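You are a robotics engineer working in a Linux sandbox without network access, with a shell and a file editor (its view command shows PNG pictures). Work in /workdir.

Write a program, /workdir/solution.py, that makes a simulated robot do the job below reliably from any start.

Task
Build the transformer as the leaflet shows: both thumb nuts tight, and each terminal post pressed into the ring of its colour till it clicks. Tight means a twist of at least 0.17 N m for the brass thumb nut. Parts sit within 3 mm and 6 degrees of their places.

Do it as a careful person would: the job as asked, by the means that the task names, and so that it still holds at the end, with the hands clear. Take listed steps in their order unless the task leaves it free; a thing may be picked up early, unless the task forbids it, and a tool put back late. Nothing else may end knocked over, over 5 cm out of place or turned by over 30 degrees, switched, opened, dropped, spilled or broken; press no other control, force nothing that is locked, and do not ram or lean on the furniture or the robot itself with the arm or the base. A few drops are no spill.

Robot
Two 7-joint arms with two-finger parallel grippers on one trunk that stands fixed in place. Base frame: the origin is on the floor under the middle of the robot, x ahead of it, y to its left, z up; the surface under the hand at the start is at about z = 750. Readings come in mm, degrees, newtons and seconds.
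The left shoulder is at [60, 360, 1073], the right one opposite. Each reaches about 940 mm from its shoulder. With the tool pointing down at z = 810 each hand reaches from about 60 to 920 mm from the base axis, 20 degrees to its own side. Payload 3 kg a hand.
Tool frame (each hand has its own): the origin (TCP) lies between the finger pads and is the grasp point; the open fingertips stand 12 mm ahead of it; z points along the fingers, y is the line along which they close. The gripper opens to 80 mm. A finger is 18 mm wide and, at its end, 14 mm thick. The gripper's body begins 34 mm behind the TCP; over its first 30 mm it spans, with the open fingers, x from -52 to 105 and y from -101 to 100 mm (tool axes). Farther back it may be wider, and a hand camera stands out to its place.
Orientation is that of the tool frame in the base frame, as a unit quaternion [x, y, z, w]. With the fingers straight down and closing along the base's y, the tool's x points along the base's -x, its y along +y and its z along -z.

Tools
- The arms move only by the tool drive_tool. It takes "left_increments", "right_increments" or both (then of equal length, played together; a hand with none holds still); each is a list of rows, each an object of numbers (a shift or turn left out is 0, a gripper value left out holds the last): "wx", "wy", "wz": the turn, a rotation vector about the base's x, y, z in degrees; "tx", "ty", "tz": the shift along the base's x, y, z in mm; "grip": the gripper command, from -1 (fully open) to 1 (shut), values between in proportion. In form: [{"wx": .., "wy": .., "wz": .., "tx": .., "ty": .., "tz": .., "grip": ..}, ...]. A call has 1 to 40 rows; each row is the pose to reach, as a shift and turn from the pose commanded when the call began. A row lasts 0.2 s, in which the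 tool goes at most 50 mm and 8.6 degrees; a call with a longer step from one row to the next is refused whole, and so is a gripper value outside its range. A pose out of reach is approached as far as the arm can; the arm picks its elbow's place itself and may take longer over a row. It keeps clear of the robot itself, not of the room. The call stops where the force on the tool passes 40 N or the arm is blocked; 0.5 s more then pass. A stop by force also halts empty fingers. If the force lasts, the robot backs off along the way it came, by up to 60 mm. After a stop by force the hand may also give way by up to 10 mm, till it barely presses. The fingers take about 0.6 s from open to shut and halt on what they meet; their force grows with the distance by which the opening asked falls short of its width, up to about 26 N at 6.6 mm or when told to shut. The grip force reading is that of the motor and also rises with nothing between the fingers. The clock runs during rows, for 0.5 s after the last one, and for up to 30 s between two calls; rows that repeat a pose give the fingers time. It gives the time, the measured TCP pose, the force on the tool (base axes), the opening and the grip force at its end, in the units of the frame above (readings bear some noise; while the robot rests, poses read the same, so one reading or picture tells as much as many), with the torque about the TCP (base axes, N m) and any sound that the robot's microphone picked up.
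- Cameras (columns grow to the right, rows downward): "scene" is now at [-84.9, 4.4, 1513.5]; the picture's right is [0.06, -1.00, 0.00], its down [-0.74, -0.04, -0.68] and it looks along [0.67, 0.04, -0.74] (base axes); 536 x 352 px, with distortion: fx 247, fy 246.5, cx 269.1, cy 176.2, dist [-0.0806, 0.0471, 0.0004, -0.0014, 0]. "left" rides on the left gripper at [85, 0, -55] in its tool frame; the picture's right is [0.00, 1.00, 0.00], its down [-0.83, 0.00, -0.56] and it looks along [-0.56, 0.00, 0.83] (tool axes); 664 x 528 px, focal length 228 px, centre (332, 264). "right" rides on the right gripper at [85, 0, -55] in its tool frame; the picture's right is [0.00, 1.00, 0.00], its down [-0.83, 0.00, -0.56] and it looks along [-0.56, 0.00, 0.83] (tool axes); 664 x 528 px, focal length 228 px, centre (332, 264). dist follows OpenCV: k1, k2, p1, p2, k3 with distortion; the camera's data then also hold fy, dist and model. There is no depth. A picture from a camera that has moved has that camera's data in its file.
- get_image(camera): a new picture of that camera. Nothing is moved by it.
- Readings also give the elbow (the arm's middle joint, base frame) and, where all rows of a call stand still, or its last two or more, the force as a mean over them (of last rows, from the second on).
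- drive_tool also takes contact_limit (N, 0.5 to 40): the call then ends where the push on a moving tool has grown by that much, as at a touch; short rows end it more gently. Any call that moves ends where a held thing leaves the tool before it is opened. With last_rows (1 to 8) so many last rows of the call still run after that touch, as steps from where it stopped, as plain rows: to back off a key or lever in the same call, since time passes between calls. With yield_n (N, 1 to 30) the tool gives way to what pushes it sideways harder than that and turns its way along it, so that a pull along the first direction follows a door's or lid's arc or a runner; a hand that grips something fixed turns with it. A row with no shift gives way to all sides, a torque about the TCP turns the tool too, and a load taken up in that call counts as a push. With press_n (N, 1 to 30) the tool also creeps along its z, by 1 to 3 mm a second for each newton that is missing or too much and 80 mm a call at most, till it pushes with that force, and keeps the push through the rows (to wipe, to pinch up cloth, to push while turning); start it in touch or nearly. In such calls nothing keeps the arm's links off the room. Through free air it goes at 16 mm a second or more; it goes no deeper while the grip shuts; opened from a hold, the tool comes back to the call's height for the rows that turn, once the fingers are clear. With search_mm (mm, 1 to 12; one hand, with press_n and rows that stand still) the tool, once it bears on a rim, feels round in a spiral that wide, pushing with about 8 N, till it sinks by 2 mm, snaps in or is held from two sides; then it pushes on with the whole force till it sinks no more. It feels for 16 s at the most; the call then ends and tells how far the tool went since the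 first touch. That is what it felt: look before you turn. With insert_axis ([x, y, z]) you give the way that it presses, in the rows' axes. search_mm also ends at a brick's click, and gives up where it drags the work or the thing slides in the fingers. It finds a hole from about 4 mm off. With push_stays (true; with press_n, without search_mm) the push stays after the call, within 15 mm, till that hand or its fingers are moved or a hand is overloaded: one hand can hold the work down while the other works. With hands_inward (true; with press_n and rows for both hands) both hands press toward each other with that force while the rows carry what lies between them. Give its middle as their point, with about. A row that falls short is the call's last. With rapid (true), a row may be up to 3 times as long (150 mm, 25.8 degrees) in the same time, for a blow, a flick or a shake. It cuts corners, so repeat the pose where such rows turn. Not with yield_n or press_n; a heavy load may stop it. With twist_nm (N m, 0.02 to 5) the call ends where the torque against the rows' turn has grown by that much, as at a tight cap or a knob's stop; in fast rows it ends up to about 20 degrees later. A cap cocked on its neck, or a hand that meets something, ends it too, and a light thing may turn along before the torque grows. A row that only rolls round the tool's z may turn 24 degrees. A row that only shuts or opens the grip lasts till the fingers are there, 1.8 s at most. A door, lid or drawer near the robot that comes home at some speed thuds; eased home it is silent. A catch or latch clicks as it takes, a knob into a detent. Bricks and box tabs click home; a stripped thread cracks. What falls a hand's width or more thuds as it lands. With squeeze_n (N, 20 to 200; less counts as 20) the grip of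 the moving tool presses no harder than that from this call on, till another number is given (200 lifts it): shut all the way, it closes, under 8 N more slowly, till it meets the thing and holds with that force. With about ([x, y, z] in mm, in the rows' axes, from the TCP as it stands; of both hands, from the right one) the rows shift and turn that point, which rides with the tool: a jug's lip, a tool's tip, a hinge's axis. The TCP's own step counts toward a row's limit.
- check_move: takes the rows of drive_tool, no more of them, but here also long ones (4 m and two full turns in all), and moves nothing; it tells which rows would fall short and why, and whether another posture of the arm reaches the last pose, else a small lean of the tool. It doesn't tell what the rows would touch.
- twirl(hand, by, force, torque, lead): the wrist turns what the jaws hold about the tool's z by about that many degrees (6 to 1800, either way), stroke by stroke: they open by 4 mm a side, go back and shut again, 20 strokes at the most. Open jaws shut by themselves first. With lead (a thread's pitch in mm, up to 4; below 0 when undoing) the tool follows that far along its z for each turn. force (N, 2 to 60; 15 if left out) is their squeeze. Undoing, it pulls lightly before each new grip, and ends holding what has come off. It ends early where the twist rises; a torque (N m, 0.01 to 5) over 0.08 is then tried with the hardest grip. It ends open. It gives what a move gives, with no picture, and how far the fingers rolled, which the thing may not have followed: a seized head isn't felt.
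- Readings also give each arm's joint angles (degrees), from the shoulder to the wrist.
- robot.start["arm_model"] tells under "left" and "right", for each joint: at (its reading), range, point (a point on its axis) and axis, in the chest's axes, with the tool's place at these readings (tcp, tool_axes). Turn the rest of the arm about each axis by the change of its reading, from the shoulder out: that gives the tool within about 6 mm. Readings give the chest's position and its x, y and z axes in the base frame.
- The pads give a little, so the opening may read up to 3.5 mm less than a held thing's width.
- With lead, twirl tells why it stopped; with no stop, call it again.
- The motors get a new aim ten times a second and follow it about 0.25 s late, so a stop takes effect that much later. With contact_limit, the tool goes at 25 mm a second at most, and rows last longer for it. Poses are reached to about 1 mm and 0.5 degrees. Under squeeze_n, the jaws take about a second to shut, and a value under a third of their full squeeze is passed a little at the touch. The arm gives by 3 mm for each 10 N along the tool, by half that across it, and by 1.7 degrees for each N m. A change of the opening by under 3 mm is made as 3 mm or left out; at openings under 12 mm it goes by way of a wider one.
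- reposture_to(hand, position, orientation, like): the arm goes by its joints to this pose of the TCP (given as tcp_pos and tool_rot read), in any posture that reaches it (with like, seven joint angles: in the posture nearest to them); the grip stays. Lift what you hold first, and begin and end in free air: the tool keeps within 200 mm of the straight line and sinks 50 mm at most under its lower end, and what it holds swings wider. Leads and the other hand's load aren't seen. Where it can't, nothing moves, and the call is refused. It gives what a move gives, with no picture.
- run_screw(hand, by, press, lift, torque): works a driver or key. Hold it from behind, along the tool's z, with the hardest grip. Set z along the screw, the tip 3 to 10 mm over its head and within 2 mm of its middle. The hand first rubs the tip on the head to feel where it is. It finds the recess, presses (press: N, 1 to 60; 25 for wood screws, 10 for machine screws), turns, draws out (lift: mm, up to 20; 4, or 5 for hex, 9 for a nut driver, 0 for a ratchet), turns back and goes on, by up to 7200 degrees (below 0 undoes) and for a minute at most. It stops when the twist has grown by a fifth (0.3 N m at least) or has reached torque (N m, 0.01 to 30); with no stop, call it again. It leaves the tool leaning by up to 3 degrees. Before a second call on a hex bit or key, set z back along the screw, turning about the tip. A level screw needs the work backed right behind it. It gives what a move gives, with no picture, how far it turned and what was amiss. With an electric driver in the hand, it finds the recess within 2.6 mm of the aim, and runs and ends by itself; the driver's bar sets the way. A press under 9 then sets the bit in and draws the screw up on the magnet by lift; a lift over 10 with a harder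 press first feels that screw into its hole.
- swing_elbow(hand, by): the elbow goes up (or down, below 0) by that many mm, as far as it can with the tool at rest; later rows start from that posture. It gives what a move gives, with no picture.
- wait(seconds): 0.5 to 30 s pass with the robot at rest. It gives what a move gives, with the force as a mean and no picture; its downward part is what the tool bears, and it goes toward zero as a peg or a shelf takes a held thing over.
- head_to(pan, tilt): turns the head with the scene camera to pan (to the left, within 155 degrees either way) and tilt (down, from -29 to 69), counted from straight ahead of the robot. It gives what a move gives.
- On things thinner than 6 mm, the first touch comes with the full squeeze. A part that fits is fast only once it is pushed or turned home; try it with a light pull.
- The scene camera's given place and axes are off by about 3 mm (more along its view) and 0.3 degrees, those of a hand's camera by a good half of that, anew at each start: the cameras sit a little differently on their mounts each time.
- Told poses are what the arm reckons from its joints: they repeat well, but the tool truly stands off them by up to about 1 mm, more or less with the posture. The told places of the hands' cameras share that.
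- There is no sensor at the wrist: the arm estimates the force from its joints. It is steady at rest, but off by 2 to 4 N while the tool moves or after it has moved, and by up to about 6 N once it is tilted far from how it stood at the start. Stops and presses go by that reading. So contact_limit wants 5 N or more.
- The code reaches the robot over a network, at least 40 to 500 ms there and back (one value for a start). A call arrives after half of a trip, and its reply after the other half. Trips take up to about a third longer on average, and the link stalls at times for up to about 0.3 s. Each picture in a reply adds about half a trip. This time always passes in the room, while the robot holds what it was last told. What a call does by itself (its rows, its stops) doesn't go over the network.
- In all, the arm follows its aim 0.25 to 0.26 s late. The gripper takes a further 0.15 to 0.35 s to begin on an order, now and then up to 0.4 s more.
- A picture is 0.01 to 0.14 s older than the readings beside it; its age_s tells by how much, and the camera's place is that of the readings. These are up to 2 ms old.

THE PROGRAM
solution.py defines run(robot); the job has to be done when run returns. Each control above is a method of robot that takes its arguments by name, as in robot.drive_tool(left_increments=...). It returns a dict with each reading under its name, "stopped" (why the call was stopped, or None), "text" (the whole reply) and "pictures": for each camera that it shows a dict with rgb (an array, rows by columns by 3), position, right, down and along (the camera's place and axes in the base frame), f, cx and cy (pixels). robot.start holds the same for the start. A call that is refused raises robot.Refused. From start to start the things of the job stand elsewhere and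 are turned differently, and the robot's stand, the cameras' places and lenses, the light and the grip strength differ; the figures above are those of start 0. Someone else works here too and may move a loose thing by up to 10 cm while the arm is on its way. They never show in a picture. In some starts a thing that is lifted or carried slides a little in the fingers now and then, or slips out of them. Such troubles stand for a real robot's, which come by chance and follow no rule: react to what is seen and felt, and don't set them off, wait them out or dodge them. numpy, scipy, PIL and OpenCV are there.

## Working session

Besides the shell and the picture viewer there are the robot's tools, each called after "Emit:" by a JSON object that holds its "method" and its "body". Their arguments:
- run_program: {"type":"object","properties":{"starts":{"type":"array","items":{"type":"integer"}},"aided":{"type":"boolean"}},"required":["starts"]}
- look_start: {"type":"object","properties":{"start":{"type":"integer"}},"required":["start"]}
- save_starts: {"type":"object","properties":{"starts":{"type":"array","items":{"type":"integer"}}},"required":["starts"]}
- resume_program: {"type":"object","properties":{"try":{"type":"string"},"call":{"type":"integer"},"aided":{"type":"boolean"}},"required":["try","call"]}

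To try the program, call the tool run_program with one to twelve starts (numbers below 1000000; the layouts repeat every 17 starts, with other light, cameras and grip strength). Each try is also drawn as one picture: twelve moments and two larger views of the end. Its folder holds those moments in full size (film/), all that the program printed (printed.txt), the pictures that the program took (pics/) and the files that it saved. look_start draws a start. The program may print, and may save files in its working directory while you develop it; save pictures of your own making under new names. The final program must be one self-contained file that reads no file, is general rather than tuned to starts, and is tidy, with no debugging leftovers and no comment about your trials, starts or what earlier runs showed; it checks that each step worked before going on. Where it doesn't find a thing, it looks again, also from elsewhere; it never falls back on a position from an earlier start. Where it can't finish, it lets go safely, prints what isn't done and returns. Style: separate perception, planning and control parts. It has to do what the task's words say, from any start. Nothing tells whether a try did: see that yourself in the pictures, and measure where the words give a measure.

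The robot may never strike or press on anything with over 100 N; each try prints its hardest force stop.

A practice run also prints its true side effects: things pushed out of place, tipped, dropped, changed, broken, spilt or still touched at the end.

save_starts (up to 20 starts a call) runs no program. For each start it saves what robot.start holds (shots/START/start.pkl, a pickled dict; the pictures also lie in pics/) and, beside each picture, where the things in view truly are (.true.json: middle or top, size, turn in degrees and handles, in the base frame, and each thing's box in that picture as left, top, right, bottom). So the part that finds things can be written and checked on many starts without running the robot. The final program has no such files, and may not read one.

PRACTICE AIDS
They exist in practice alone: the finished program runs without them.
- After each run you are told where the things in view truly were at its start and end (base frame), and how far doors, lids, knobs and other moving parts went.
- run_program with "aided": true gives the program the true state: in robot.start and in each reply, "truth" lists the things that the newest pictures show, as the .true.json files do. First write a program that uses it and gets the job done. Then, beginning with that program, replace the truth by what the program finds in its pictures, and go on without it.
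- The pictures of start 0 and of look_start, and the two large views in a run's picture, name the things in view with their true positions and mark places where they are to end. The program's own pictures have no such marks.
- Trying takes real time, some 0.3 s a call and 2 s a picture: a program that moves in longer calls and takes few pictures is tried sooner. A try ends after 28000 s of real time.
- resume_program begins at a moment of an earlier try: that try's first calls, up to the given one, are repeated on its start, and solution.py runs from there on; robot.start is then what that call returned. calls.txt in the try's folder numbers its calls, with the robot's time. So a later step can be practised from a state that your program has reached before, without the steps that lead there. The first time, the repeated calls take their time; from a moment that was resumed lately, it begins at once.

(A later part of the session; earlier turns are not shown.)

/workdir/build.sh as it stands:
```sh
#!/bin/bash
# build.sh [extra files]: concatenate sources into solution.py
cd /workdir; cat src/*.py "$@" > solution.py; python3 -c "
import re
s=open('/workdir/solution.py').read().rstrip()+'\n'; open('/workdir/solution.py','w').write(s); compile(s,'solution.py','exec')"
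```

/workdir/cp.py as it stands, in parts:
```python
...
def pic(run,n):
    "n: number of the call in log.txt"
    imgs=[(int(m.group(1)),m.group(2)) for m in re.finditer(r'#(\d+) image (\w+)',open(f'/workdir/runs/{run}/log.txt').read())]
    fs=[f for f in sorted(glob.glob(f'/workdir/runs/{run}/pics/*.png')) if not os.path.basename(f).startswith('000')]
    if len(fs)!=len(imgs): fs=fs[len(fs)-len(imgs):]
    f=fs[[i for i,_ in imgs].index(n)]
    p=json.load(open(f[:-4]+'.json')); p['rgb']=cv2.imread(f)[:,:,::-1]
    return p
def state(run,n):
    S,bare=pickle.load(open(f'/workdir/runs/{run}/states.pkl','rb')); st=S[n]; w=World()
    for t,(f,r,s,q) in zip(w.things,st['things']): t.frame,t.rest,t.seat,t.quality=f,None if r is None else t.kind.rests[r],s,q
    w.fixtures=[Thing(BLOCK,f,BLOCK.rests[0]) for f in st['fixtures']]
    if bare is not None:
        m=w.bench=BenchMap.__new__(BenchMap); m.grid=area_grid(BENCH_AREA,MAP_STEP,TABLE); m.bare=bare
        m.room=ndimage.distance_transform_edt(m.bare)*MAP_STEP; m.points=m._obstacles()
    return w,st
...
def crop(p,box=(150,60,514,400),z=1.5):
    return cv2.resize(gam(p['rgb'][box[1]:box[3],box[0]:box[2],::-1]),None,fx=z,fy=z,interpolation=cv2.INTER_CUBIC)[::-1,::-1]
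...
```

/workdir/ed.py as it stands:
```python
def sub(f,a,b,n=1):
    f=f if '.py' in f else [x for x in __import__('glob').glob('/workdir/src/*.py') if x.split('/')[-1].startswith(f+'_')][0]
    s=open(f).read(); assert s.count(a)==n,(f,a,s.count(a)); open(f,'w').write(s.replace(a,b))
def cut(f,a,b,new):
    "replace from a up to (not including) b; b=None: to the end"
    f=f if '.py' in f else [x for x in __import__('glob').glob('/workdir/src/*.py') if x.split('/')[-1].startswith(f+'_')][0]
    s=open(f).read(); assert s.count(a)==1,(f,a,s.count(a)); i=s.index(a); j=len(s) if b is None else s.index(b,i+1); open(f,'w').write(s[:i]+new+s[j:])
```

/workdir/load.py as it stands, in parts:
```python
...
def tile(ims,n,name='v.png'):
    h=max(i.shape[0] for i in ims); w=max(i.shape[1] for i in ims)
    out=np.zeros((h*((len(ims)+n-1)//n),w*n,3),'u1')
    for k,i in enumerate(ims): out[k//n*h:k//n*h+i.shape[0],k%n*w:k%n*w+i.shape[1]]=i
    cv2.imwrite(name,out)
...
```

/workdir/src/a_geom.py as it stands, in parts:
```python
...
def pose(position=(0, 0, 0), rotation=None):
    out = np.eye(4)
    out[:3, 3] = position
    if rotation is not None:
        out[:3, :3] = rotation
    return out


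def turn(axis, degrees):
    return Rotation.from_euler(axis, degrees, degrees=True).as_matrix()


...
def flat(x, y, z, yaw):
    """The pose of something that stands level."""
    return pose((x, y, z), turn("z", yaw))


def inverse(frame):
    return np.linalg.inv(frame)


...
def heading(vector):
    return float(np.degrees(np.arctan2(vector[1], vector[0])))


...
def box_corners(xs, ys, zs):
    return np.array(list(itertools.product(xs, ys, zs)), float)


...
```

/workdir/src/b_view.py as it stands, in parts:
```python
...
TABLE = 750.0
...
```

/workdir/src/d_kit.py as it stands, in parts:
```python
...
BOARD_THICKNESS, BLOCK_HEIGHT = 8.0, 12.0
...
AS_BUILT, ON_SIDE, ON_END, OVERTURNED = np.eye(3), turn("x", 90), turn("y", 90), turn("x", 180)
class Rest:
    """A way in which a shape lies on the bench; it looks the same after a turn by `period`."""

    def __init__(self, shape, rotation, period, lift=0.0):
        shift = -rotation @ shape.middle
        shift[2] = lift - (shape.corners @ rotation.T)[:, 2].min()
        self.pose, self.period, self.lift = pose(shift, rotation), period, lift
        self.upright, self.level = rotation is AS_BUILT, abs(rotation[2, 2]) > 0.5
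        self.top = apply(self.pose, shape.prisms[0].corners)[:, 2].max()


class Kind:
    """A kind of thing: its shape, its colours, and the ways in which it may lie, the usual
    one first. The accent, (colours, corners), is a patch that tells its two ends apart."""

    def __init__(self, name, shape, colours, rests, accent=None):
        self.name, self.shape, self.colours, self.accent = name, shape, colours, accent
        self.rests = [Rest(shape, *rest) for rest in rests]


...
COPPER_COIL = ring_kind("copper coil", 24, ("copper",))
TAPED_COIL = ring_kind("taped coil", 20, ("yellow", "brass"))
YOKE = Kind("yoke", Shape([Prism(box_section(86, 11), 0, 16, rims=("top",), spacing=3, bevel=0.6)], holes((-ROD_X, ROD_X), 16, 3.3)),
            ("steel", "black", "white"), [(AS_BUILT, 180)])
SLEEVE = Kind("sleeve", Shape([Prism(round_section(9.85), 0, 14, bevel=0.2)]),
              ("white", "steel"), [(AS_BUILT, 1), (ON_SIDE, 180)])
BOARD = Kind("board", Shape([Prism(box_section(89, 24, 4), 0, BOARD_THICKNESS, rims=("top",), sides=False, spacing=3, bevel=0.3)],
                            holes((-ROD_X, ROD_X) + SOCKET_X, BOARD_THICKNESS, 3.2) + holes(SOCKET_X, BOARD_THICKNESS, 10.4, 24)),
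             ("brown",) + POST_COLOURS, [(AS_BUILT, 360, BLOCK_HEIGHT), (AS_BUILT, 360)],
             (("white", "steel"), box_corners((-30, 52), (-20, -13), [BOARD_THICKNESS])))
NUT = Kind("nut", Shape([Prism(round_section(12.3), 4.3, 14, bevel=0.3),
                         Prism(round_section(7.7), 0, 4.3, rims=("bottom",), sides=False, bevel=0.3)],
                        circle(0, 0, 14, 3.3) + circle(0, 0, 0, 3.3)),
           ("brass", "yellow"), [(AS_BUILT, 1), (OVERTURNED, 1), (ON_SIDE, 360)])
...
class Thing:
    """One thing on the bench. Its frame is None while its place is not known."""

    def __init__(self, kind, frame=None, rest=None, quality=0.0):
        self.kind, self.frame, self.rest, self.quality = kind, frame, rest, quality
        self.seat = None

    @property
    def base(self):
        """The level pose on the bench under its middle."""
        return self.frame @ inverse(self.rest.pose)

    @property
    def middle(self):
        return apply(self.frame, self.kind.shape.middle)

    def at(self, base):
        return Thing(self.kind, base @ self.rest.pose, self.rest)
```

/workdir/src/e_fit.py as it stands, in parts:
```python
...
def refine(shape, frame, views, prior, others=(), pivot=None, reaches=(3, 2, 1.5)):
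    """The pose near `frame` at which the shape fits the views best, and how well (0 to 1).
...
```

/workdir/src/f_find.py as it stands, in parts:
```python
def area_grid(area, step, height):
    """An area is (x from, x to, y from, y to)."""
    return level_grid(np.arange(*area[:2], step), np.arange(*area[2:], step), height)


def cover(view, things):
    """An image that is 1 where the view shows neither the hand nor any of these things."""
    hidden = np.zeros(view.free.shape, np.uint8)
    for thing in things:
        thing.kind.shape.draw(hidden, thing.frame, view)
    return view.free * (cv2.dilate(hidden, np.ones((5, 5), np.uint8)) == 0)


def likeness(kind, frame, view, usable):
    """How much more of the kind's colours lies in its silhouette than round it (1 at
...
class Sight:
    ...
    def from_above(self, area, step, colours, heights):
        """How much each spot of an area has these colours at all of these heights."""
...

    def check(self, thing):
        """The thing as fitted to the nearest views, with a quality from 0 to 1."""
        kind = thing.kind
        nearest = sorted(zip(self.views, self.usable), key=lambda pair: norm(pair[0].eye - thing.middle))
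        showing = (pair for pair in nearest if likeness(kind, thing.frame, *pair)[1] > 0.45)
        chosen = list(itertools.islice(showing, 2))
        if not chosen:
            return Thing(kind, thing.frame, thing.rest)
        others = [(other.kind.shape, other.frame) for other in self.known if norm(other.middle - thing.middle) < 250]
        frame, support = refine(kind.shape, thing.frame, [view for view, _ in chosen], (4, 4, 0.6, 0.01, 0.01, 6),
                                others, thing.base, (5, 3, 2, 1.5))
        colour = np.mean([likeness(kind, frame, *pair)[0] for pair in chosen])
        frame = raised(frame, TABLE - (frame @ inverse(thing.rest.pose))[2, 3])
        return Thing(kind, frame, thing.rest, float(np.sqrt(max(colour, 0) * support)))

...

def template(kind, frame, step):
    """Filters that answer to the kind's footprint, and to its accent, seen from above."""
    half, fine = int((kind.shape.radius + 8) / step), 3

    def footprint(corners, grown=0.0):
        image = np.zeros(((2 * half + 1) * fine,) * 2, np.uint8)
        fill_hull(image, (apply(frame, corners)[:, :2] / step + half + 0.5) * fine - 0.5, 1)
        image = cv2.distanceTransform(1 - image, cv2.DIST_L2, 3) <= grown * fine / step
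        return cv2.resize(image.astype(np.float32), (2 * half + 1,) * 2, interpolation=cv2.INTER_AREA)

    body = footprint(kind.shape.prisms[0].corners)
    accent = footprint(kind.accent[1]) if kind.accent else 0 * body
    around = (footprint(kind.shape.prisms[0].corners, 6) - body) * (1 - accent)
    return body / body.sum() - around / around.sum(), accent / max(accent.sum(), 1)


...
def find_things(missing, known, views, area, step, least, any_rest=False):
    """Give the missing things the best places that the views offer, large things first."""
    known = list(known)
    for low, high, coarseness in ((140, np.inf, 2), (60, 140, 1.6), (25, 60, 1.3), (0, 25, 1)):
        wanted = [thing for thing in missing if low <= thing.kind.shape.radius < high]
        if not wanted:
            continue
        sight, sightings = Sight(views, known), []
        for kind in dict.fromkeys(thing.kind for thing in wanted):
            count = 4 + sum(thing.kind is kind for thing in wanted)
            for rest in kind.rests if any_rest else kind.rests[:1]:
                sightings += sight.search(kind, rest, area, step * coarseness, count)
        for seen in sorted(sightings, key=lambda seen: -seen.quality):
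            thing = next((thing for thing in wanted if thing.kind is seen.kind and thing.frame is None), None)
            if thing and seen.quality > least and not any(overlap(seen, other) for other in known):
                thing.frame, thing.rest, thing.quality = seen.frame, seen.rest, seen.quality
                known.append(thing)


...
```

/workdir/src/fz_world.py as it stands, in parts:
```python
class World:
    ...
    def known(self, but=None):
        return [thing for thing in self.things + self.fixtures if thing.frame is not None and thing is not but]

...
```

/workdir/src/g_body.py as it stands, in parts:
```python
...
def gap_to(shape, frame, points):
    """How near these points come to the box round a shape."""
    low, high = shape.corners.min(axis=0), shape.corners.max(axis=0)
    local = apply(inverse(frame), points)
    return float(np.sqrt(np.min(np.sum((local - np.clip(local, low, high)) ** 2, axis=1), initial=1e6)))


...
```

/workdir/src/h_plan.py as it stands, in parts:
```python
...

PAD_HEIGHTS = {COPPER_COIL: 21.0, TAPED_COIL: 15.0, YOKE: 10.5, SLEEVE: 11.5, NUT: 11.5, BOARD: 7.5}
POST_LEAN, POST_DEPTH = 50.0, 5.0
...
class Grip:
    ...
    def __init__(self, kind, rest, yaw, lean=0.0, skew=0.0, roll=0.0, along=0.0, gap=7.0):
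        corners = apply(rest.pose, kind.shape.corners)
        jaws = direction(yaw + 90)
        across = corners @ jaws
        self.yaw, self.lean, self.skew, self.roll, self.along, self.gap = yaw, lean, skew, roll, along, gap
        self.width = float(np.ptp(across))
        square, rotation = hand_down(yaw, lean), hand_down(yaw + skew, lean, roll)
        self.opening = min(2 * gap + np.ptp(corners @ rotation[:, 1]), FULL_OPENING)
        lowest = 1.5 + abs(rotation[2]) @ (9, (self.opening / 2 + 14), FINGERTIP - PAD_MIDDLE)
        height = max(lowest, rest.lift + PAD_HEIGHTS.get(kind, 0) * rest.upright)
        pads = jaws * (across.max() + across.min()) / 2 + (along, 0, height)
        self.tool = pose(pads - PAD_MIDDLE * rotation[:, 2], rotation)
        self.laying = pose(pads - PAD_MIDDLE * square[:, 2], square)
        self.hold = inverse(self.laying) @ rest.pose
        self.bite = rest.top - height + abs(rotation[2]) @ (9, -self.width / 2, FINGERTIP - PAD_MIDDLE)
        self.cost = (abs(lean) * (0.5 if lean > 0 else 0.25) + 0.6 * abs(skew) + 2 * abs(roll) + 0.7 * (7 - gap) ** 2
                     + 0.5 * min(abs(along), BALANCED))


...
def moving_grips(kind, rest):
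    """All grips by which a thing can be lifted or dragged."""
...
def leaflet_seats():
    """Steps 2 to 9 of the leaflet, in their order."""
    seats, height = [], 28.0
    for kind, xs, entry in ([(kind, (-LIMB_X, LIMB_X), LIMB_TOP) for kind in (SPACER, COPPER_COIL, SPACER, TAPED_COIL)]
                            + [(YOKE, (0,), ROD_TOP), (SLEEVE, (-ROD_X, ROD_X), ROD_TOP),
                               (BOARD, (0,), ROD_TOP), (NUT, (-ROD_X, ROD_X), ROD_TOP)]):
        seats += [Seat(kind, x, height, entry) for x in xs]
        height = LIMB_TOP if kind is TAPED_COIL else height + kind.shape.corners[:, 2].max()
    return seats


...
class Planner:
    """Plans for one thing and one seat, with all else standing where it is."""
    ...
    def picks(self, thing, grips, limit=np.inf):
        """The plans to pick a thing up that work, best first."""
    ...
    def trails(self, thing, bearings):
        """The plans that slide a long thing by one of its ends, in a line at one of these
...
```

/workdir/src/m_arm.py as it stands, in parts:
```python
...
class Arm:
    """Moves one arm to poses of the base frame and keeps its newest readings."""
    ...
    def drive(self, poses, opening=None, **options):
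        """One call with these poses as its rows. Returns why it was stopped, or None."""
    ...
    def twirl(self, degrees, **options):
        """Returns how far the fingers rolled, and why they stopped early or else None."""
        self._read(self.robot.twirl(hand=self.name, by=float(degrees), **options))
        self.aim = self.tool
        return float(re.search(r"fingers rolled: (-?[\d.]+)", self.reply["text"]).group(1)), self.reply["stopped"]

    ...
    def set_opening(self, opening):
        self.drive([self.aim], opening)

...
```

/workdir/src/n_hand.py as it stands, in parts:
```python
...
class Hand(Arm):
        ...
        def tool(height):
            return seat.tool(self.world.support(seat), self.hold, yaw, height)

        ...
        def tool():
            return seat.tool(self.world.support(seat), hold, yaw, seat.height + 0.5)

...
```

```bash
cd /workdir && for s in 0 2 9; do echo "=== $s"; python3 - <<E
import re,ast
p=False
for l in open('runs/015_start$s/log.txt'):
    if 'TIGHTEN' in l: p=True; print(l.strip())
    if p and 'twirl' in l: print('   ',l[l.index('fingers'):].strip())
    if p and 'TRUTH' in l:
        print('  ',[(t['centre'],t['yaw'],t['tilt']) for t in ast.literal_eval(l.strip()[6:]) if 'nut' in t['name'] and t['centre'][2]>800])
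    if 'rings' in l: break
E
done; grep -A6 "press_n': 26" runs/015_start2/log.txt | cut -c1-150; grep -B4 "press_n': 26" runs/015_start2/log.txt | cut -c1-150
```

```text
=== 0
TIGHTEN right 76.0 (315, 0.07)
   [([648.0, 146.0, 891.0], 22.0, 0), ([648.0, -6.0, 891.0], 78.0, 0)]
    fingers rolled: 288.0 strokes: 5
TIGHTEN right -76.0 (330, 0.24)
   [([648.0, 146.0, 891.0], 22.0, 0), ([648.0, -6.0, 890.0], 122.0, 0)]
    fingers rolled: 304.0 strokes: 5
TIGHTEN right 76.0 (315, 0.24)
   [([648.0, 146.0, 890.0], 68.0, 0), ([648.0, -6.0, 890.0], 122.0, 0)]
    fingers rolled: 2.0 strokes: 2
TIGHTEN right -76.0 (330, 0.24)
   [([648.0, 146.0, 890.0], 68.0, 0), ([648.0, -6.0, 890.0], 102.0, 0)]
    fingers rolled: 856.0 strokes: 10
    fingers rolled: 332.0 strokes: 5
   [([647.0, 147.0, 890.0], 60.0, 0), ([647.0, -5.0, 890.0], 102.0, 0)]
=== 2
TIGHTEN left 76.0 (225, 0.07)
   [([655.0, 92.0, 891.0], 147.0, 0), ([637.0, -59.0, 891.0], -46.0, 0)]
    fingers rolled: 311.0 strokes: 8
TIGHTEN left -76.0 (240, 0.24)
   [([655.0, 92.0, 891.0], 147.0, 0), ([637.0, -59.0, 890.0], 11.0, 0)]
    fingers rolled: 384.0 strokes: 5
TIGHTEN left 76.0 (225, 0.24)
   [([654.0, 92.0, 890.0], -165.0, 0), ([636.0, -59.0, 890.0], 11.0, 0)]
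    fingers rolled: 302.0 strokes: 4
TIGHTEN left -76.0 (240, 0.24)
   [([655.0, 92.0, 890.0], -165.0, 0), ([636.0, -59.0, 890.0], -9.0, 0)]
    fingers rolled: 265.0 strokes: 5
   [([655.0, 92.0, 890.0], -169.0, 0), ([636.0, -59.0, 890.0], -9.0, 0)]
=== 9
TIGHTEN right 76.0 (315, 0.07)
   [([647.0, -106.0, 890.0], 19.0, 0), ([646.0, 46.0, 891.0], 72.0, 0)]
    fingers rolled: 298.0 strokes: 4
TIGHTEN right -76.0 (330, 0.24)
   [([647.0, -106.0, 890.0], 76.0, 0), ([646.0, 46.0, 891.0], 72.0, 0)]
    fingers rolled: 324.0 strokes: 5
TIGHTEN right 76.0 (315, 0.24)
   [([647.0, -106.0, 890.0], 76.0, 0), ([646.0, 46.0, 890.0], 89.0, 0)]
    fingers rolled: 27.0 strokes: 2
TIGHTEN right -76.0 (330, 0.24)
   [([647.0, -106.0, 890.0], 59.0, 0), ([646.0, 46.0, 890.0], 89.0, 0)]
    fingers rolled: 439.0 strokes: 8
    fingers rolled: 2.0 strokes: 2
   [([647.0, -106.0, 890.0], 59.0, 0), ([646.0, 46.0, 890.0], 86.0, 0)]
  #358 t1170 l 10r {'press_n': 26.0} [651.7  59.2 915.4] F [-6.   5.7 26.3] op 0.0  heard: snap
  #359 t1171 l 3r  [651.   59.9 944.7] F [ 0.6  0.6 -0.3] op 0.0 
   SHORT [13.2, 28.3, 15.6, 99.1, -8.7, 54.2, -64.7] every row is in reach
TROUBLE the left arm fell short by 14 mm and 0 degrees
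  #361 t1172 l 1r  [650.3  60.1 931.5] F [ 0.1 -0.1  0. ] op 0.0 
   SHORT [13.3, 29.6, 15.5, 99.2, -8.8, 53.2, -64.6] every row is in reach
  #363 t1173 l 1r  [650.5  60.3 931.3] F [ 0.1  0.2 -0.5] op 27.9 
 core True q0.88 [646.   16.1 748.9] -97.0
 seen_on q0.51 1.6
  #357 t1167 l 8r {'contact_limit': 14.0} [651.5  59.4 921.3] F [ 0.4  0.8 -0.4] op 0.0 
 settled err [ 0.1 -0.4 -0.2] off [0. 0. 0.]
  #358 t1170 l 10r {'press_n': 26.0} [651.7  59.2 915.4] F [-6.   5.7 26.3] op 0.0  heard: snap
```

```bash
cd /workdir && grep -n twirl runs/015_start0/calls.txt | cut -c1-140 | tail -5; cat runs/01[45]*/log.txt | awk '/^ADVANCE/{k=$4" "$5} /seen_on/{a[k]=a[k]" "$2"/"$3} END{for(x in a) print x, a[x]}' | sed 's/ x-\?[0-9.]* / /' | sort | cut -c1-420; grep -h "^ hold" runs/015*/log.txt | python3 -c "
import sys,re
import numpy as np
for l in sys.stdin:
    v=[float(x) for x in re.findall(r'-?\d+\.\d*',l)]
    if v[0]<0.6 or np.abs(v[4:7]).max()>1.7 or abs(v[8])>3: print(l.strip())
"
```

```text
352:352 1058.3 s twirl
359:359 1105.3 s twirl
366:366 1128.2 s twirl
373:373 1219.7 s twirl
374:374 1260.7 s twirl
black post  q0.47/None q0.51/1.6 q0.55/-0.5
board  q0.57/1.2 q0.92/-0.1 q0.92/0.8
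copper coil  q0.77/-1.1 q0.79/-1.3 q0.74/-1.6 q0.74/-1.2 q0.73/-1.1 q0.83/-0.7 q0.77/-2.4 q0.82/-1.4 q0.75/-1.4 q0.84/-1.3 q0.80/-1.7 q0.72/-1.9 q0.70/-1.7 q0.83/-1.7 q0.77/-2.3 q0.77/-1.8
nut  q0.65/2.1 q0.86/1.4 q0.73/-0.1
nut  q0.91/0.8 q0.46/None q0.84/1.8
sleeve  q0.00/None q0.22/None q0.72/-0.1 q0.80/-0.3 q0.65/-1.3 q0.65/-1.1
sleeve  q0.72/-1.3 q0.80/-0.2 q0.74/0.1 q0.90/0.2
spacer  q0.94/-1.4 q0.94/-1.6 q0.96/-1.7 q0.87/-1.7 q0.94/-1.9 q0.84/-2.0 q0.99/-2.2 q0.92/-1.6 q0.93/-1.1 q0.94/-1.1 q0.94/-1.7 q0.89/-1.7 q0.91/-1.6 q0.84/-1.7 q0.96/-2.8 q0.96/-2.0
spacer  q0.95/-1.7 q0.96/-1.9 q0.83/-1.6 q0.80/-1.6 q0.93/-1.8 q0.92/-1.3 q0.96/-1.4 q0.98/-0.9 q0.94/-2.2 q0.91/-1.8 q0.84/-2.3 q0.87/-2.7 q0.94/-1.6 q0.91/-1.9 q0.96/-1.7 q0.92/-1.3
taped coil  q0.89/-1.6 q0.88/-0.7 q0.88/-1.6 q0.88/-1.6 q0.92/-0.8 q0.92/-1.0 q0.91/-2.1 q0.93/-1.3 q0.89/-2.1 q0.90/-0.9 q0.87/-1.6 q0.91/-2.0 q0.92/-1.3 q0.88/-1.1 q0.87/-2.0 q0.71/1.0
yoke  q0.00/None q0.00/None q0.84/3.1 q0.00/None q0.87/4.4 q0.77/4.6 q0.85/4.5 q0.53/16.0
hold q0.41 [ 1.6 -0.2 15.8] d[ 0.1 -0.2 -0. ] [ 0.1 -0.  -0. ]
hold q0.80 [-8.4 -0.1  5. ] d[ 0.8 -0.1 -1.6] [0.  9.2 0. ]
hold q0.84 [-0.4  0.1 23.7] d[0.  0.1 5.2] [-0.   1.3  0. ]
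hold q0.80 [-0.4  0.  16.9] d[0.  0.  2.3] [ 0.  0. -0.]
hold q0.59 [-0.7  0.  14.4] d[-0.1  0.  -1. ] [-0.  0. -0.]
hold q0.87 [-0.1 -0.  17.4] d[ 0.1 -0.   4.1] [-0.2  2.   0.1]
```

```bash
cd /workdir && cat > x4.py <<'E'


def run(robot):
    np.set_printoptions(precision=3, suppress=True)
    arm = Arm(robot, "right")
    def say(tag):
        r = arm.reply
        tr = [(t['yaw'], t['centre']) for t in r.get('truth', []) if 'nut' in t['name'] and t['centre'][1] > 100]
        print(tag, round(heading(arm.tool[:, 0]), 1), np.array(r['right_moment']), r['right_opening'], r['right_finger_force'], tr, (r['stopped'] or '')[:70], r.get('heard', ''))
    say('start')
    arm.set_opening(0); say('shut')
    arm.drive([arm.aim] * 3); say('still')
    for k in range(8):
        arm.drive([arm.aim @ pose(rotation=turn('z', 1.0))] * 4); say('step')
    arm.drive([arm.aim @ pose(rotation=turn('z', -4.0))] * 4); say('back')
    arm.set_opening(38); say('open')
    arm.set_opening(0); say('shut')
    arm.drive([arm.aim @ pose(rotation=turn('z', k)) for k in np.arange(1, 41) * 1.0], twist_nm=0.26); say('twist')
    print(arm.reply['text'][-900:])
    arm.drive([arm.aim] * 3); say('still')
    arm.set_opening(38); say('open')
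E
./build.sh x4.py; sed -n '368,373p' runs/015_start0/calls.txt | cut -c1-150
```

```text
368 1131.1 s drive_tool
369 1133.6 s drive_tool
370 1133.8 s get_image
371 1135.3 s drive_tool
372 1137.0 s drive_tool
373 1219.7 s twirl
```

Emit:
{"method": "resume_program", "body": {"try": "015_start0", "call": 372, "aided": true}}

```text
start 0: the program ran to its end; ended at 1169 s after 16 calls; force stops 0; side effects: none; picture: runs/016_start0/film.png
truly, at the start (base frame, mm): transformer core middle [648.0, 70.0, 820.0], turned -90.0 degrees; green spacer middle [519.0, 54.0, 755.0], turned 163.0 degrees; green spacer middle [604.0, 451.0, 755.0], turned 80.0 degrees; bare copper coil middle [440.0, 293.0, 762.0], turned -12.0 degrees; bare copper coil middle [561.0, 286.0, 762.0], turned -32.0 degrees; green spacer middle [703.0, 446.0, 755.0], turned 32.0 degrees; green spacer middle [552.0, 155.0, 755.0], turned 72.0 degrees; taped coil middle [468.0, 374.0, 760.0], turned -138.0 degrees; taped coil middle [465.0, 172.0, 760.0], turned -140.0 degrees; core yoke middle [765.0, 194.0, 758.0], turned 93.0 degrees; porcelain sleeve middle [585.0, -148.0, 757.0], turned 4.0 degrees; porcelain sleeve middle [531.0, -223.0, 757.0], turned -112.0 degrees; terminal board middle [708.0, -162.0, 766.0], turned -91.0 degrees; brass thumb nut middle [425.0, -211.0, 757.0], turned -24.0 degrees; brass thumb nut middle [782.0, -71.0, 757.0], turned -67.0 degrees; green terminal post middle [737.0, 36.0, 757.0], turned -92.0 degrees
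truly, at the end (base frame, mm): transformer core middle [648.0, 70.0, 820.0], turned -90.0 degrees; green spacer middle [648.0, 105.0, 817.0], turned 90.0 degrees; green spacer middle [648.0, 35.0, 817.0], turned -90.0 degrees; bare copper coil middle [648.0, 35.0, 800.0], turned 90.0 degrees; bare copper coil middle [648.0, 105.0, 800.0], turned -180.0 degrees; green spacer middle [647.0, 105.0, 783.0], turned -90.0 degrees; green spacer middle [649.0, 35.0, 783.0], turned -180.0 degrees; taped coil middle [648.0, 35.0, 832.0], turned 90.0 degrees; taped coil middle [647.0, 105.0, 832.0], turned 90.0 degrees; core yoke middle [648.0, 70.0, 853.0], turned 90.0 degrees; porcelain sleeve middle [648.0, 146.0, 868.0], turned 123.0 degrees; porcelain sleeve middle [648.0, -6.0, 868.0], turned 9.0 degrees; terminal board middle [648.0, 70.0, 879.0], turned -90.0 degrees; brass thumb nut middle [648.0, 146.0, 890.0], turned 66.0 degrees; brass thumb nut middle [648.0, -6.0, 890.0], turned 102.0 degrees; green terminal post middle [737.0, 36.0, 757.0], turned -92.0 degrees
start -119.5 [-0.1  -0.04 -0.05] 41.0 0.0 [(68.0, [648.0, 146.0, 890.0])]  
shut -119.5 [-0.03 -0.06 -0.1 ] 24.0 25.6 [(68.0, [648.0, 146.0, 890.0])]  
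still -119.5 [-0.09 -0.08 -0.04] 24.0 25.9 [(68.0, [648.0, 146.0, 890.0])]  
step -120.3 [-0.08 -0.02  0.02] 24.0 25.9 [(68.0, [648.0, 146.0, 890.0])]  
step -121.3 [-0.09 -0.11 -0.07] 24.0 26.0 [(68.0, [648.0, 146.0, 890.0])]  
step -122.4 [-0.11  0.03 -0.12] 24.0 26.3 [(68.0, [648.0, 146.0, 890.0])]  
step -123.5 [-0.03  0.06 -0.13] 23.8 26.0 [(68.0, [648.0, 146.0, 890.0])]  
step -124.5 [ 0.01 -0.1  -0.07] 23.6 25.9 [(68.0, [648.0, 146.0, 890.0])]  
step -125.2 [-0.1  -0.03  0.03] 23.6 25.6 [(68.0, [648.0, 146.0, 890.0])]  
step -126.3 [-0.14 -0.08  0.01] 23.6 26.7 [(68.0, [648.0, 146.0, 890.0])]  
step -127.1 [-0.18 -0.08  0.05] 23.6 26.5 [(67.0, [648.0, 146.0, 890.0])]  
back -123.9 [-0.05 -0.03 -0.19] 23.6 26.2 [(69.0, [648.0, 146.0, 890.0])]  
open -123.3 [-0.1  -0.14 -0.01] 37.7 0.1 [(70.0, [648.0, 146.0, 890.0])]  
shut -123.3 [-0.07 -0.26 -0.02] 23.6 26.2 [(70.0, [648.0, 146.0, 890.0])]  
twist -163.1 [-0.05  0.03  0.09] 23.8 26.2 [(66.0, [648.0, 146.0, 890.0])]  
time: 1165.9
left_tcp_pos: [469.7, 520.1, 1069.8]
left_tool_rot: [-0.001, 1.0, 0.001, 0.0]
left_contact_force: [-0.7, -0.3, -1.1]
left_moment: [-0.03, -0.29, -0.23]
left_opening: 33.7
left_finger_force: 0.0
left_joint angles: [-22.1, -18.4, 0.7, 138.7, 0.2, 59.7, -21.4]
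left_elbow: [39.9, 351.0, 1399.1]
right_tcp_pos: [647.8, 146.5, 897.2]
right_tool_rot: [-0.147, 0.989, 0.0, 0.001]
right_contact_force: [0.8, -0.4, 1.3]
right_moment: [-0.05, 0.03, 0.09]
right_opening: 23.8
right_finger_force: 26.2
right_joint angles: [37.2, 54.3, 5.9, 60.8, -5.3, 65.0, 26.0]
right_elbow: [297.0, -169.1, 1191.1]
right joints allow a turn about the tool's z of: [100.0, -250.0]
chest position: [-0.0, 0.2, 1073.0]
chest axes: [[1.0, 0.0, 0.0], [0.0, 1.0, 0.0], [0.0, 0.0, 1.0]]
head pan, tilt: [3.2, 47.5]
still -163.3 [-0.12 -0.01  0.03] 23.8 26.3 [(66.0, [648.0, 146.0, 890.0])]  
open -163.3 [-0.13  0.04 -0.14] 37.7 0.0 [(66.0, [648.0, 146.0, 890.0])]
```

```bash
cd /workdir && cat > x4.py <<'E'


def run(robot):
    np.set_printoptions(precision=3, suppress=True)
    arm = Arm(robot, "right")
    log = open('log.txt', 'w')
    def say(tag):
        r = arm.reply
        tr = [(t['yaw']) for t in r.get('truth', []) if 'nut' in t['name'] and t['centre'][1] > 100]
        print(tag, round(heading(arm.tool[:, 0]), 1), r['right_moment'][2], r['right_opening'], r['right_finger_force'], tr, (r['stopped'] or '')[:90], r.get('heard', ''), file=log, flush=True)
    def mean(tag, n=24):
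        ms = []
        for _ in range(n):
            arm.drive([arm.aim]); ms.append(arm.reply['right_moment'][2])
        print(tag, 'mean %.3f first %.3f last %.3f sd %.3f' % (np.mean(ms), np.mean(ms[:n // 2]), np.mean(ms[n // 2:]), np.std(ms)), file=log)
    def roll(total, step, **o):
        arm.drive([arm.aim @ pose(rotation=turn('z', k)) for k in np.arange(1, round(total / step) + 1) * step], **o)
    mean('open')
    roll(5, 1); mean('open after +5')
    roll(-5, -1); mean('open after -5')
    roll(-100, -20)
    for t in (0.08, 0.14):
        roll(20, 1, twist_nm=t); say(f'free {t}')
    roll(-40, -20)
    arm.set_opening(0); say('shut'); mean('shut')
    ms = []
    for _ in range(20):
        roll(3, 1); ms.append(arm.reply['right_moment'][2])
    print('slipping', np.mean(ms[2:]), ms, file=log); say('slipped'); mean('after slip')
    for t in (0.10, 0.15, 0.20, 0.25, 0.35):
        arm.set_opening(38); roll(-10, -10); arm.set_opening(0)
        say('  before'); roll(20, 1, twist_nm=t); say(f'twist {t}')
    for t in (0.35, 0.6):
        r = arm.twirl(200, force=60, torque=t, lead=1); say(f'twirl {t} {r}')
        print([l for l in arm.reply['text'].split('\n') if not re.match('left|right|chest|head', l)], file=log)
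E
./build.sh x4.py
```

```text
(no output)
```

Emit:
{"method": "resume_program", "body": {"try": "015_start0", "call": 372, "aided": true}}

```text
start 0: the program ran to its end; ended at 1355 s after 169 calls; force stops 0; side effects: none; picture: runs/017_start0/film.png
truly, at the start (base frame, mm): transformer core middle [648.0, 70.0, 820.0], turned -90.0 degrees; green spacer middle [519.0, 54.0, 755.0], turned 163.0 degrees; green spacer middle [604.0, 451.0, 755.0], turned 80.0 degrees; bare copper coil middle [440.0, 293.0, 762.0], turned -12.0 degrees; bare copper coil middle [561.0, 286.0, 762.0], turned -32.0 degrees; green spacer middle [703.0, 446.0, 755.0], turned 32.0 degrees; green spacer middle [552.0, 155.0, 755.0], turned 72.0 degrees; taped coil middle [468.0, 374.0, 760.0], turned -138.0 degrees; taped coil middle [465.0, 172.0, 760.0], turned -140.0 degrees; core yoke middle [765.0, 194.0, 758.0], turned 93.0 degrees; porcelain sleeve middle [585.0, -148.0, 757.0], turned 4.0 degrees; porcelain sleeve middle [531.0, -223.0, 757.0], turned -112.0 degrees; terminal board middle [708.0, -162.0, 766.0], turned -91.0 degrees; brass thumb nut middle [425.0, -211.0, 757.0], turned -24.0 degrees; brass thumb nut middle [782.0, -71.0, 757.0], turned -67.0 degrees; green terminal post middle [737.0, 36.0, 757.0], turned -92.0 degrees
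truly, at the end (base frame, mm): transformer core middle [648.0, 70.0, 820.0], turned -90.0 degrees; green spacer middle [648.0, 105.0, 817.0], turned 90.0 degrees; green spacer middle [648.0, 35.0, 817.0], turned -90.0 degrees; bare copper coil middle [648.0, 35.0, 800.0], turned 90.0 degrees; bare copper coil middle [648.0, 105.0, 800.0], turned -180.0 degrees; green spacer middle [647.0, 105.0, 783.0], turned -90.0 degrees; green spacer middle [648.0, 35.0, 783.0], turned -180.0 degrees; taped coil middle [648.0, 36.0, 832.0], turned 90.0 degrees; taped coil middle [647.0, 105.0, 832.0], turned 90.0 degrees; core yoke middle [648.0, 70.0, 853.0], turned 90.0 degrees; porcelain sleeve middle [648.0, 146.0, 868.0], turned 123.0 degrees; terminal board middle [648.0, 70.0, 879.0], turned -90.0 degrees; brass thumb nut middle [647.0, 146.0, 890.0], turned 62.0 degrees; brass thumb nut middle [648.0, -6.0, 890.0], turned 102.0 degrees; green terminal post middle [737.0, 36.0, 757.0], turned -92.0 degrees; yellow terminal post middle [786.0, 76.0, 757.0], turned -113.0 degrees
```

```bash
cd /workdir && cat runs/017_start0/log.txt
```

```text
open mean -0.064 first -0.064 last -0.064 sd 0.005
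open after +5 mean -0.050 first -0.047 last -0.054 sd 0.006
open after -5 mean -0.105 first -0.104 last -0.105 sd 0.006
free 0.08 -29.7 -0.06 41.0 0.1 [68.0] stopped in row 11 (right hand): the torque grew by the amount asked; the commanded pose is 
free 0.14 -49.7 -0.22 41.0 0.0 [68.0]  
shut -9.6 -0.13 23.6 26.2 [68.0]  
shut mean -0.087 first -0.081 last -0.092 sd 0.015
slipping -0.06944444444444445 [0.15, 0.07, -0.01, -0.02, 0.04, -0.06, -0.07, -0.08, -0.22, -0.02, 0.03, -0.01, 0.0, 0.08, -0.07, -0.13, -0.21, -0.18, -0.25, -0.07]
slipped -69.4 -0.07 23.6 26.1 [64.0]  
after slip mean -0.180 first -0.172 last -0.188 sd 0.035
  before -59.6 -0.07 24.1 26.0 [64.0]  
twist 0.1 -60.1 -0.29 24.1 25.6 [64.0] stopped in row 2 (right hand): the torque grew by the amount asked; the commanded pose is  
  before -49.9 -0.13 24.1 26.2 [65.0]  
twist 0.15 -50.1 -0.16 24.1 25.6 [64.0] stopped in row 2 (right hand): the torque grew by the amount asked; the commanded pose is  
  before -40.2 -0.22 23.6 25.9 [64.0]  
twist 0.2 -41.4 -0.29 23.6 26.2 [64.0] stopped in row 3 (right hand): the torque grew by the amount asked; the commanded pose is  
  before -31.1 -0.19 24.1 26.1 [64.0]  
twist 0.25 -44.4 -0.28 23.6 26.5 [64.0] stopped in row 15 (right hand): the torque grew by the amount asked; the commanded pose is 
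  before -34.1 -0.26 24.0 25.6 [64.0]  
twist 0.35 -43.8 -0.2 23.6 26.2 [63.0] stopped in row 12 (right hand): the torque grew by the amount asked; the commanded pose is 
twirl 0.35 (200.0, None) 116.5 -0.25 37.1 0.1 [63.0]  
['time: 1326.1', 'fingers rolled: 200.0', 'strokes: 2']
twirl 0.6 (200.0, None) -83.7 -0.16 38.2 0.0 [62.0]  
['time: 1355.3', 'fingers rolled: 200.0', 'strokes: 3']
```

```bash
cd /workdir && cat > t25.py <<'E'
from cp import *
import time
w,st=state('015_start5',-257)
for t in w.known():
    if t.seat is None: print(t.kind.name,t.base[:2,3],round(heading(t.base[:,0])))
seat=[s for s in leaflet_seats() if s.kind is BOARD][0]
P=Planner(w,w.board,seat)
print('gap',gap_to(BOARD.shape,w.board.frame,P.points))
t=time.time()
pk=P.picks(w.board,moving_grips(BOARD,w.board.rest))
print(len(pk),time.time()-t,[(p.side,p.grip.yaw,p.grip.along,p.grip.lean,p.grip.gap,round(p.cost)) for p in pk[:12]])
print([len(p.trail) for p in P.trails(w.board,range(-60,61,15))])
tile([crop(pic('015_start5',257),(60,20,604,420),1.5)],1)
E
OMP_NUM_THREADS=1 python3 t25.py
```

```text
core [693.29 -35.04] -85
board [ 743.   -218.57] -90
rack [ 698.05 -285.28] 90
nut [ 544.77 -295.79] -1
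nut [ 753.33 -430.21] -1
black post [ 848.31 -307.21] 157
red post [ 516.05 -178.66] -127
yellow post [ 581.45 -179.55] 37
green post [ 607.99 -354.15] 83
blue post [ 611.66 -412.41] 171
block [ 789.72 -261.06] -93
gap 2.275083588484847
34 1.3228697776794434 [(-1, 180, -60, -30, 7, 18), (-1, 0, -60, 15, 7, 18), (-1, 180, -60, -15, 7, 20), (-1, 180, -60, -30, 7, 24), (-1, 0, -60, 15, 7, 24), (-1, 0, -60, 15, 7, 24), (-1, 180, -78, -30, 7, 24), (-1, 180, -78, -42, 7, 25), (-1, 180, -60, -42, 7, 25), (-1, 180, -60, -15, 7, 27), (-1, 0, -60, 28, 7, 27), (-1, 180, -78, -30, 7, 27)]
[0, 0, 0, 0, 0, 0, 0, 0, 0, 0, 0, 0, 0, 0, 0, 0, 0, 0, 0, 0, 0, 0, 0, 0, 0, 0, 0, 0, 0, 0, 0, 0, 0, 0, 0, 0, 0, 0, 0, 0, 0, 0, 0, 0, 0]
```

View /workdir/v.png

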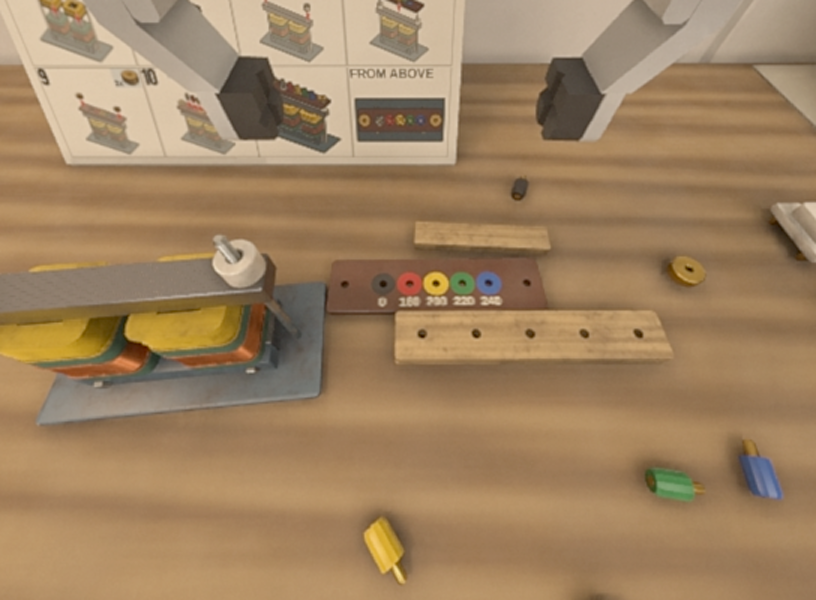

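```bash
cd /workdir && cp -r src src_015 && python3 - <<'E'
from ed import *
# ---- kit
sub('d','''    """A way in which a shape lies on the bench; it looks the same after a turn by `period`."""

    def __init__(self, shape, rotation, period, lift=0.0):
        shift = -rotation @ shape.middle
        shift[2] = lift - (shape.corners @ rotation.T)[:, 2].min()
        self.pose, self.period, self.lift = pose(shift, rotation), period, lift
''','''    """A way in which a shape lies on a level; it looks the same after a turn by `period`."""

    def __init__(self, shape, rotation, period):
        shift = -rotation @ shape.middle
        shift[2] = -(shape.corners @ rotation.T)[:, 2].min()
        self.pose, self.period = pose(shift, rotation), period
''')
sub('d','''    """A kind of thing: its shape, its colours, and the ways in which it may lie, the usual
    one first. The accent, (colours, corners), is a patch that tells its two ends apart."""

    def __init__(self, name, shape, colours, rests, accent=None):
        self.name, self.shape, self.colours, self.accent = name, shape, colours, accent
        self.rests = [Rest(shape, *rest) for rest in rests]
''','''    """A kind of thing: its shape, its colours, and the ways in which and levels on which it may lie,
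    the usual ones first. The accent, (colours, corners), is a patch that tells its two ends apart."""

    def __init__(self, name, shape, colours, rests, accent=None, levels=(TABLE,)):
        self.name, self.shape, self.colours, self.accent, self.levels = name, shape, colours, accent, levels
        self.rests = [Rest(shape, *rest) for rest in rests]
        self.height = shape.corners[:, 2].max()
''')
sub('d','''[(AS_BUILT, 360, BLOCK_HEIGHT), (AS_BUILT, 360)],
             (("white", "steel"), box_corners((-30, 52), (-20, -13), [BOARD_THICKNESS])))''','''[(AS_BUILT, 360)],
             (("white", "steel"), box_corners((-30, 52), (-20, -13), [BOARD_THICKNESS])), (TABLE + BLOCK_HEIGHT, TABLE))''')
sub('d','''    """One thing on the bench. Its frame is None while its place is not known."""''','''    """One thing on the bench. Its frame is None while its place is not known; once
    it is built in, its seat is its pose in the core's axes."""''')
sub('d','The level pose on the bench under its middle.','The level pose under its middle, on what it lies on.')
# ---- find
cut('f','    def check(self, thing):','def template','''    def showing(self, thing):
        """The two nearest views that show most of a thing's place, with what is usable of them."""
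        nearest = sorted(zip(self.views, self.usable), key=lambda pair: norm(pair[0].eye - thing.middle))
        return list(itertools.islice((pair for pair in nearest if likeness(thing.kind, thing.frame, *pair)[1] > 0.45), 2))

    def check(self, thing):
        """The thing as fitted to the nearest views, with a quality from 0 to 1."""
        kind, chosen = thing.kind, self.showing(thing)
        if not chosen:
            return Thing(kind, thing.frame, thing.rest)
        others = [(other.kind.shape, other.frame) for other in self.known if norm(other.middle - thing.middle) < 250]
        frame, support = refine(kind.shape, thing.frame, [view for view, _ in chosen], (4, 4, 0.6, 0.01, 0.01, 6),
                                others, thing.base, (5, 3, 2, 1.5))
        colour = np.mean([likeness(kind, frame, *pair)[0] for pair in chosen])
        base = frame @ inverse(thing.rest.pose)
        frame = flat(*base[:2, 3], thing.base[2, 3], heading(base[:, 0])) @ thing.rest.pose
        return Thing(kind, frame, thing.rest, float(np.sqrt(max(colour, 0) * support)))

    def search(self, kind, rest, level, area, step, count):
        """The places in an area that are most like the kind, lying on this level."""
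        grid = area_grid(area, step, level)
        heights = level + rest.top * np.array((0.1, 0.95) if rest.level else (0.5,))
        body = self.from_above(area, step, kind.colours, heights)
        accent = kind.accent and self.from_above(area, step, kind.accent[0], heights[-1:])
        yaws = np.arange(0, rest.period, min(12.0, 150 * step / kind.shape.radius))
        scores = []
        for yaw in yaws:
            frame = flat(0, 0, 0, yaw) @ rest.pose
            kernels = template(kind, frame, step)
            scores.append(cv2.filter2D(body, -1, kernels[0], borderType=cv2.BORDER_REPLICATE))
            if kind.accent:
                scores[-1] += 0.25 * cv2.filter2D(accent, -1, kernels[1])
        best, chosen = np.max(scores, axis=0), np.argmax(scores, axis=0)
        sightings = []
        while len(sightings) < count and best.max() > 0.3:
            peak = np.unravel_index(best.argmax(), best.shape)
            sightings.append(self.check(Thing(kind, flat(*grid[peak], yaws[chosen[peak]]) @ rest.pose, rest)))
            best[norm(grid - grid[peak], axis=2) < 0.7 * kind.shape.radius + 3] = 0
        return sightings


''')
sub('f','''            for rest in kind.rests if any_rest else kind.rests[:1]:
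                sightings += sight.search(kind, rest, area, step * coarseness, count)''','''            for rest, level in list(itertools.product(kind.rests, kind.levels))[:None if any_rest else 1]:
                sightings += sight.search(kind, rest, level, area, step * coarseness, count)''')
sub('f','''def cover(view, things):''','''def area_round(point, reach):
    return point[0] - reach, point[0] + reach, point[1] - reach, point[1] + reach


def cover(view, things):''')
# ---- plan
sub('h','PAD_HEIGHTS = {COPPER_COIL: 21.0, TAPED_COIL: 15.0, YOKE: 10.5, SLEEVE: 11.5, NUT: 11.5, BOARD: 7.5}','PAD_HEIGHTS = {COPPER_COIL: 21.0, TAPED_COIL: 15.0, YOKE: 10.5, SLEEVE: 11.5, NUT: 11.5}')
sub('h','rest.lift + PAD_HEIGHTS','PAD_HEIGHTS')
sub('h','height + kind.shape.corners[:, 2].max()','height + kind.height')
E
grep -n "lift" src/*.py | grep -v -i "lifted\|lifting"; python3 - <<'E'
import glob,re
# disturbances seen so far: TAKE position against follow position
for f in sorted(glob.glob('/workdir/runs/01[345]*/log.txt')):
    L=open(f).read().split('\n'); n=0
    for i,l in enumerate(L):
        if l.startswith('TAKE'):
            n+=1
            a=[float(x) for x in re.search(r'\[(.*?)\]',l).group(1).split()]
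            for m in L[i+1:i+9]:
                if m.startswith(' follow') and 'True' in m:
                    b=[float(x) for x in re.search(r'\[(.*?)\]',m).group(1).split()]
                    d=((a[0]-b[0])**2+(a[1]-b[1])**2)**.5
                    if d>5: print(f[14:24],n,l[:40],round(d))
                    break
E
```

```text
src/fz_world.py:45:        if self.board.frame is not None and self.board.rest.lift and not self.fixtures:
014_start2 2 TAKE right spacer [523.4  65.  750. ] 43 67
014_start5 1 TAKE left spacer [780.8 248.9 750. ] 49. 49
015_start9 15 TAKE left sleeve [515.  -75.4 750. ] 0.2 93
```

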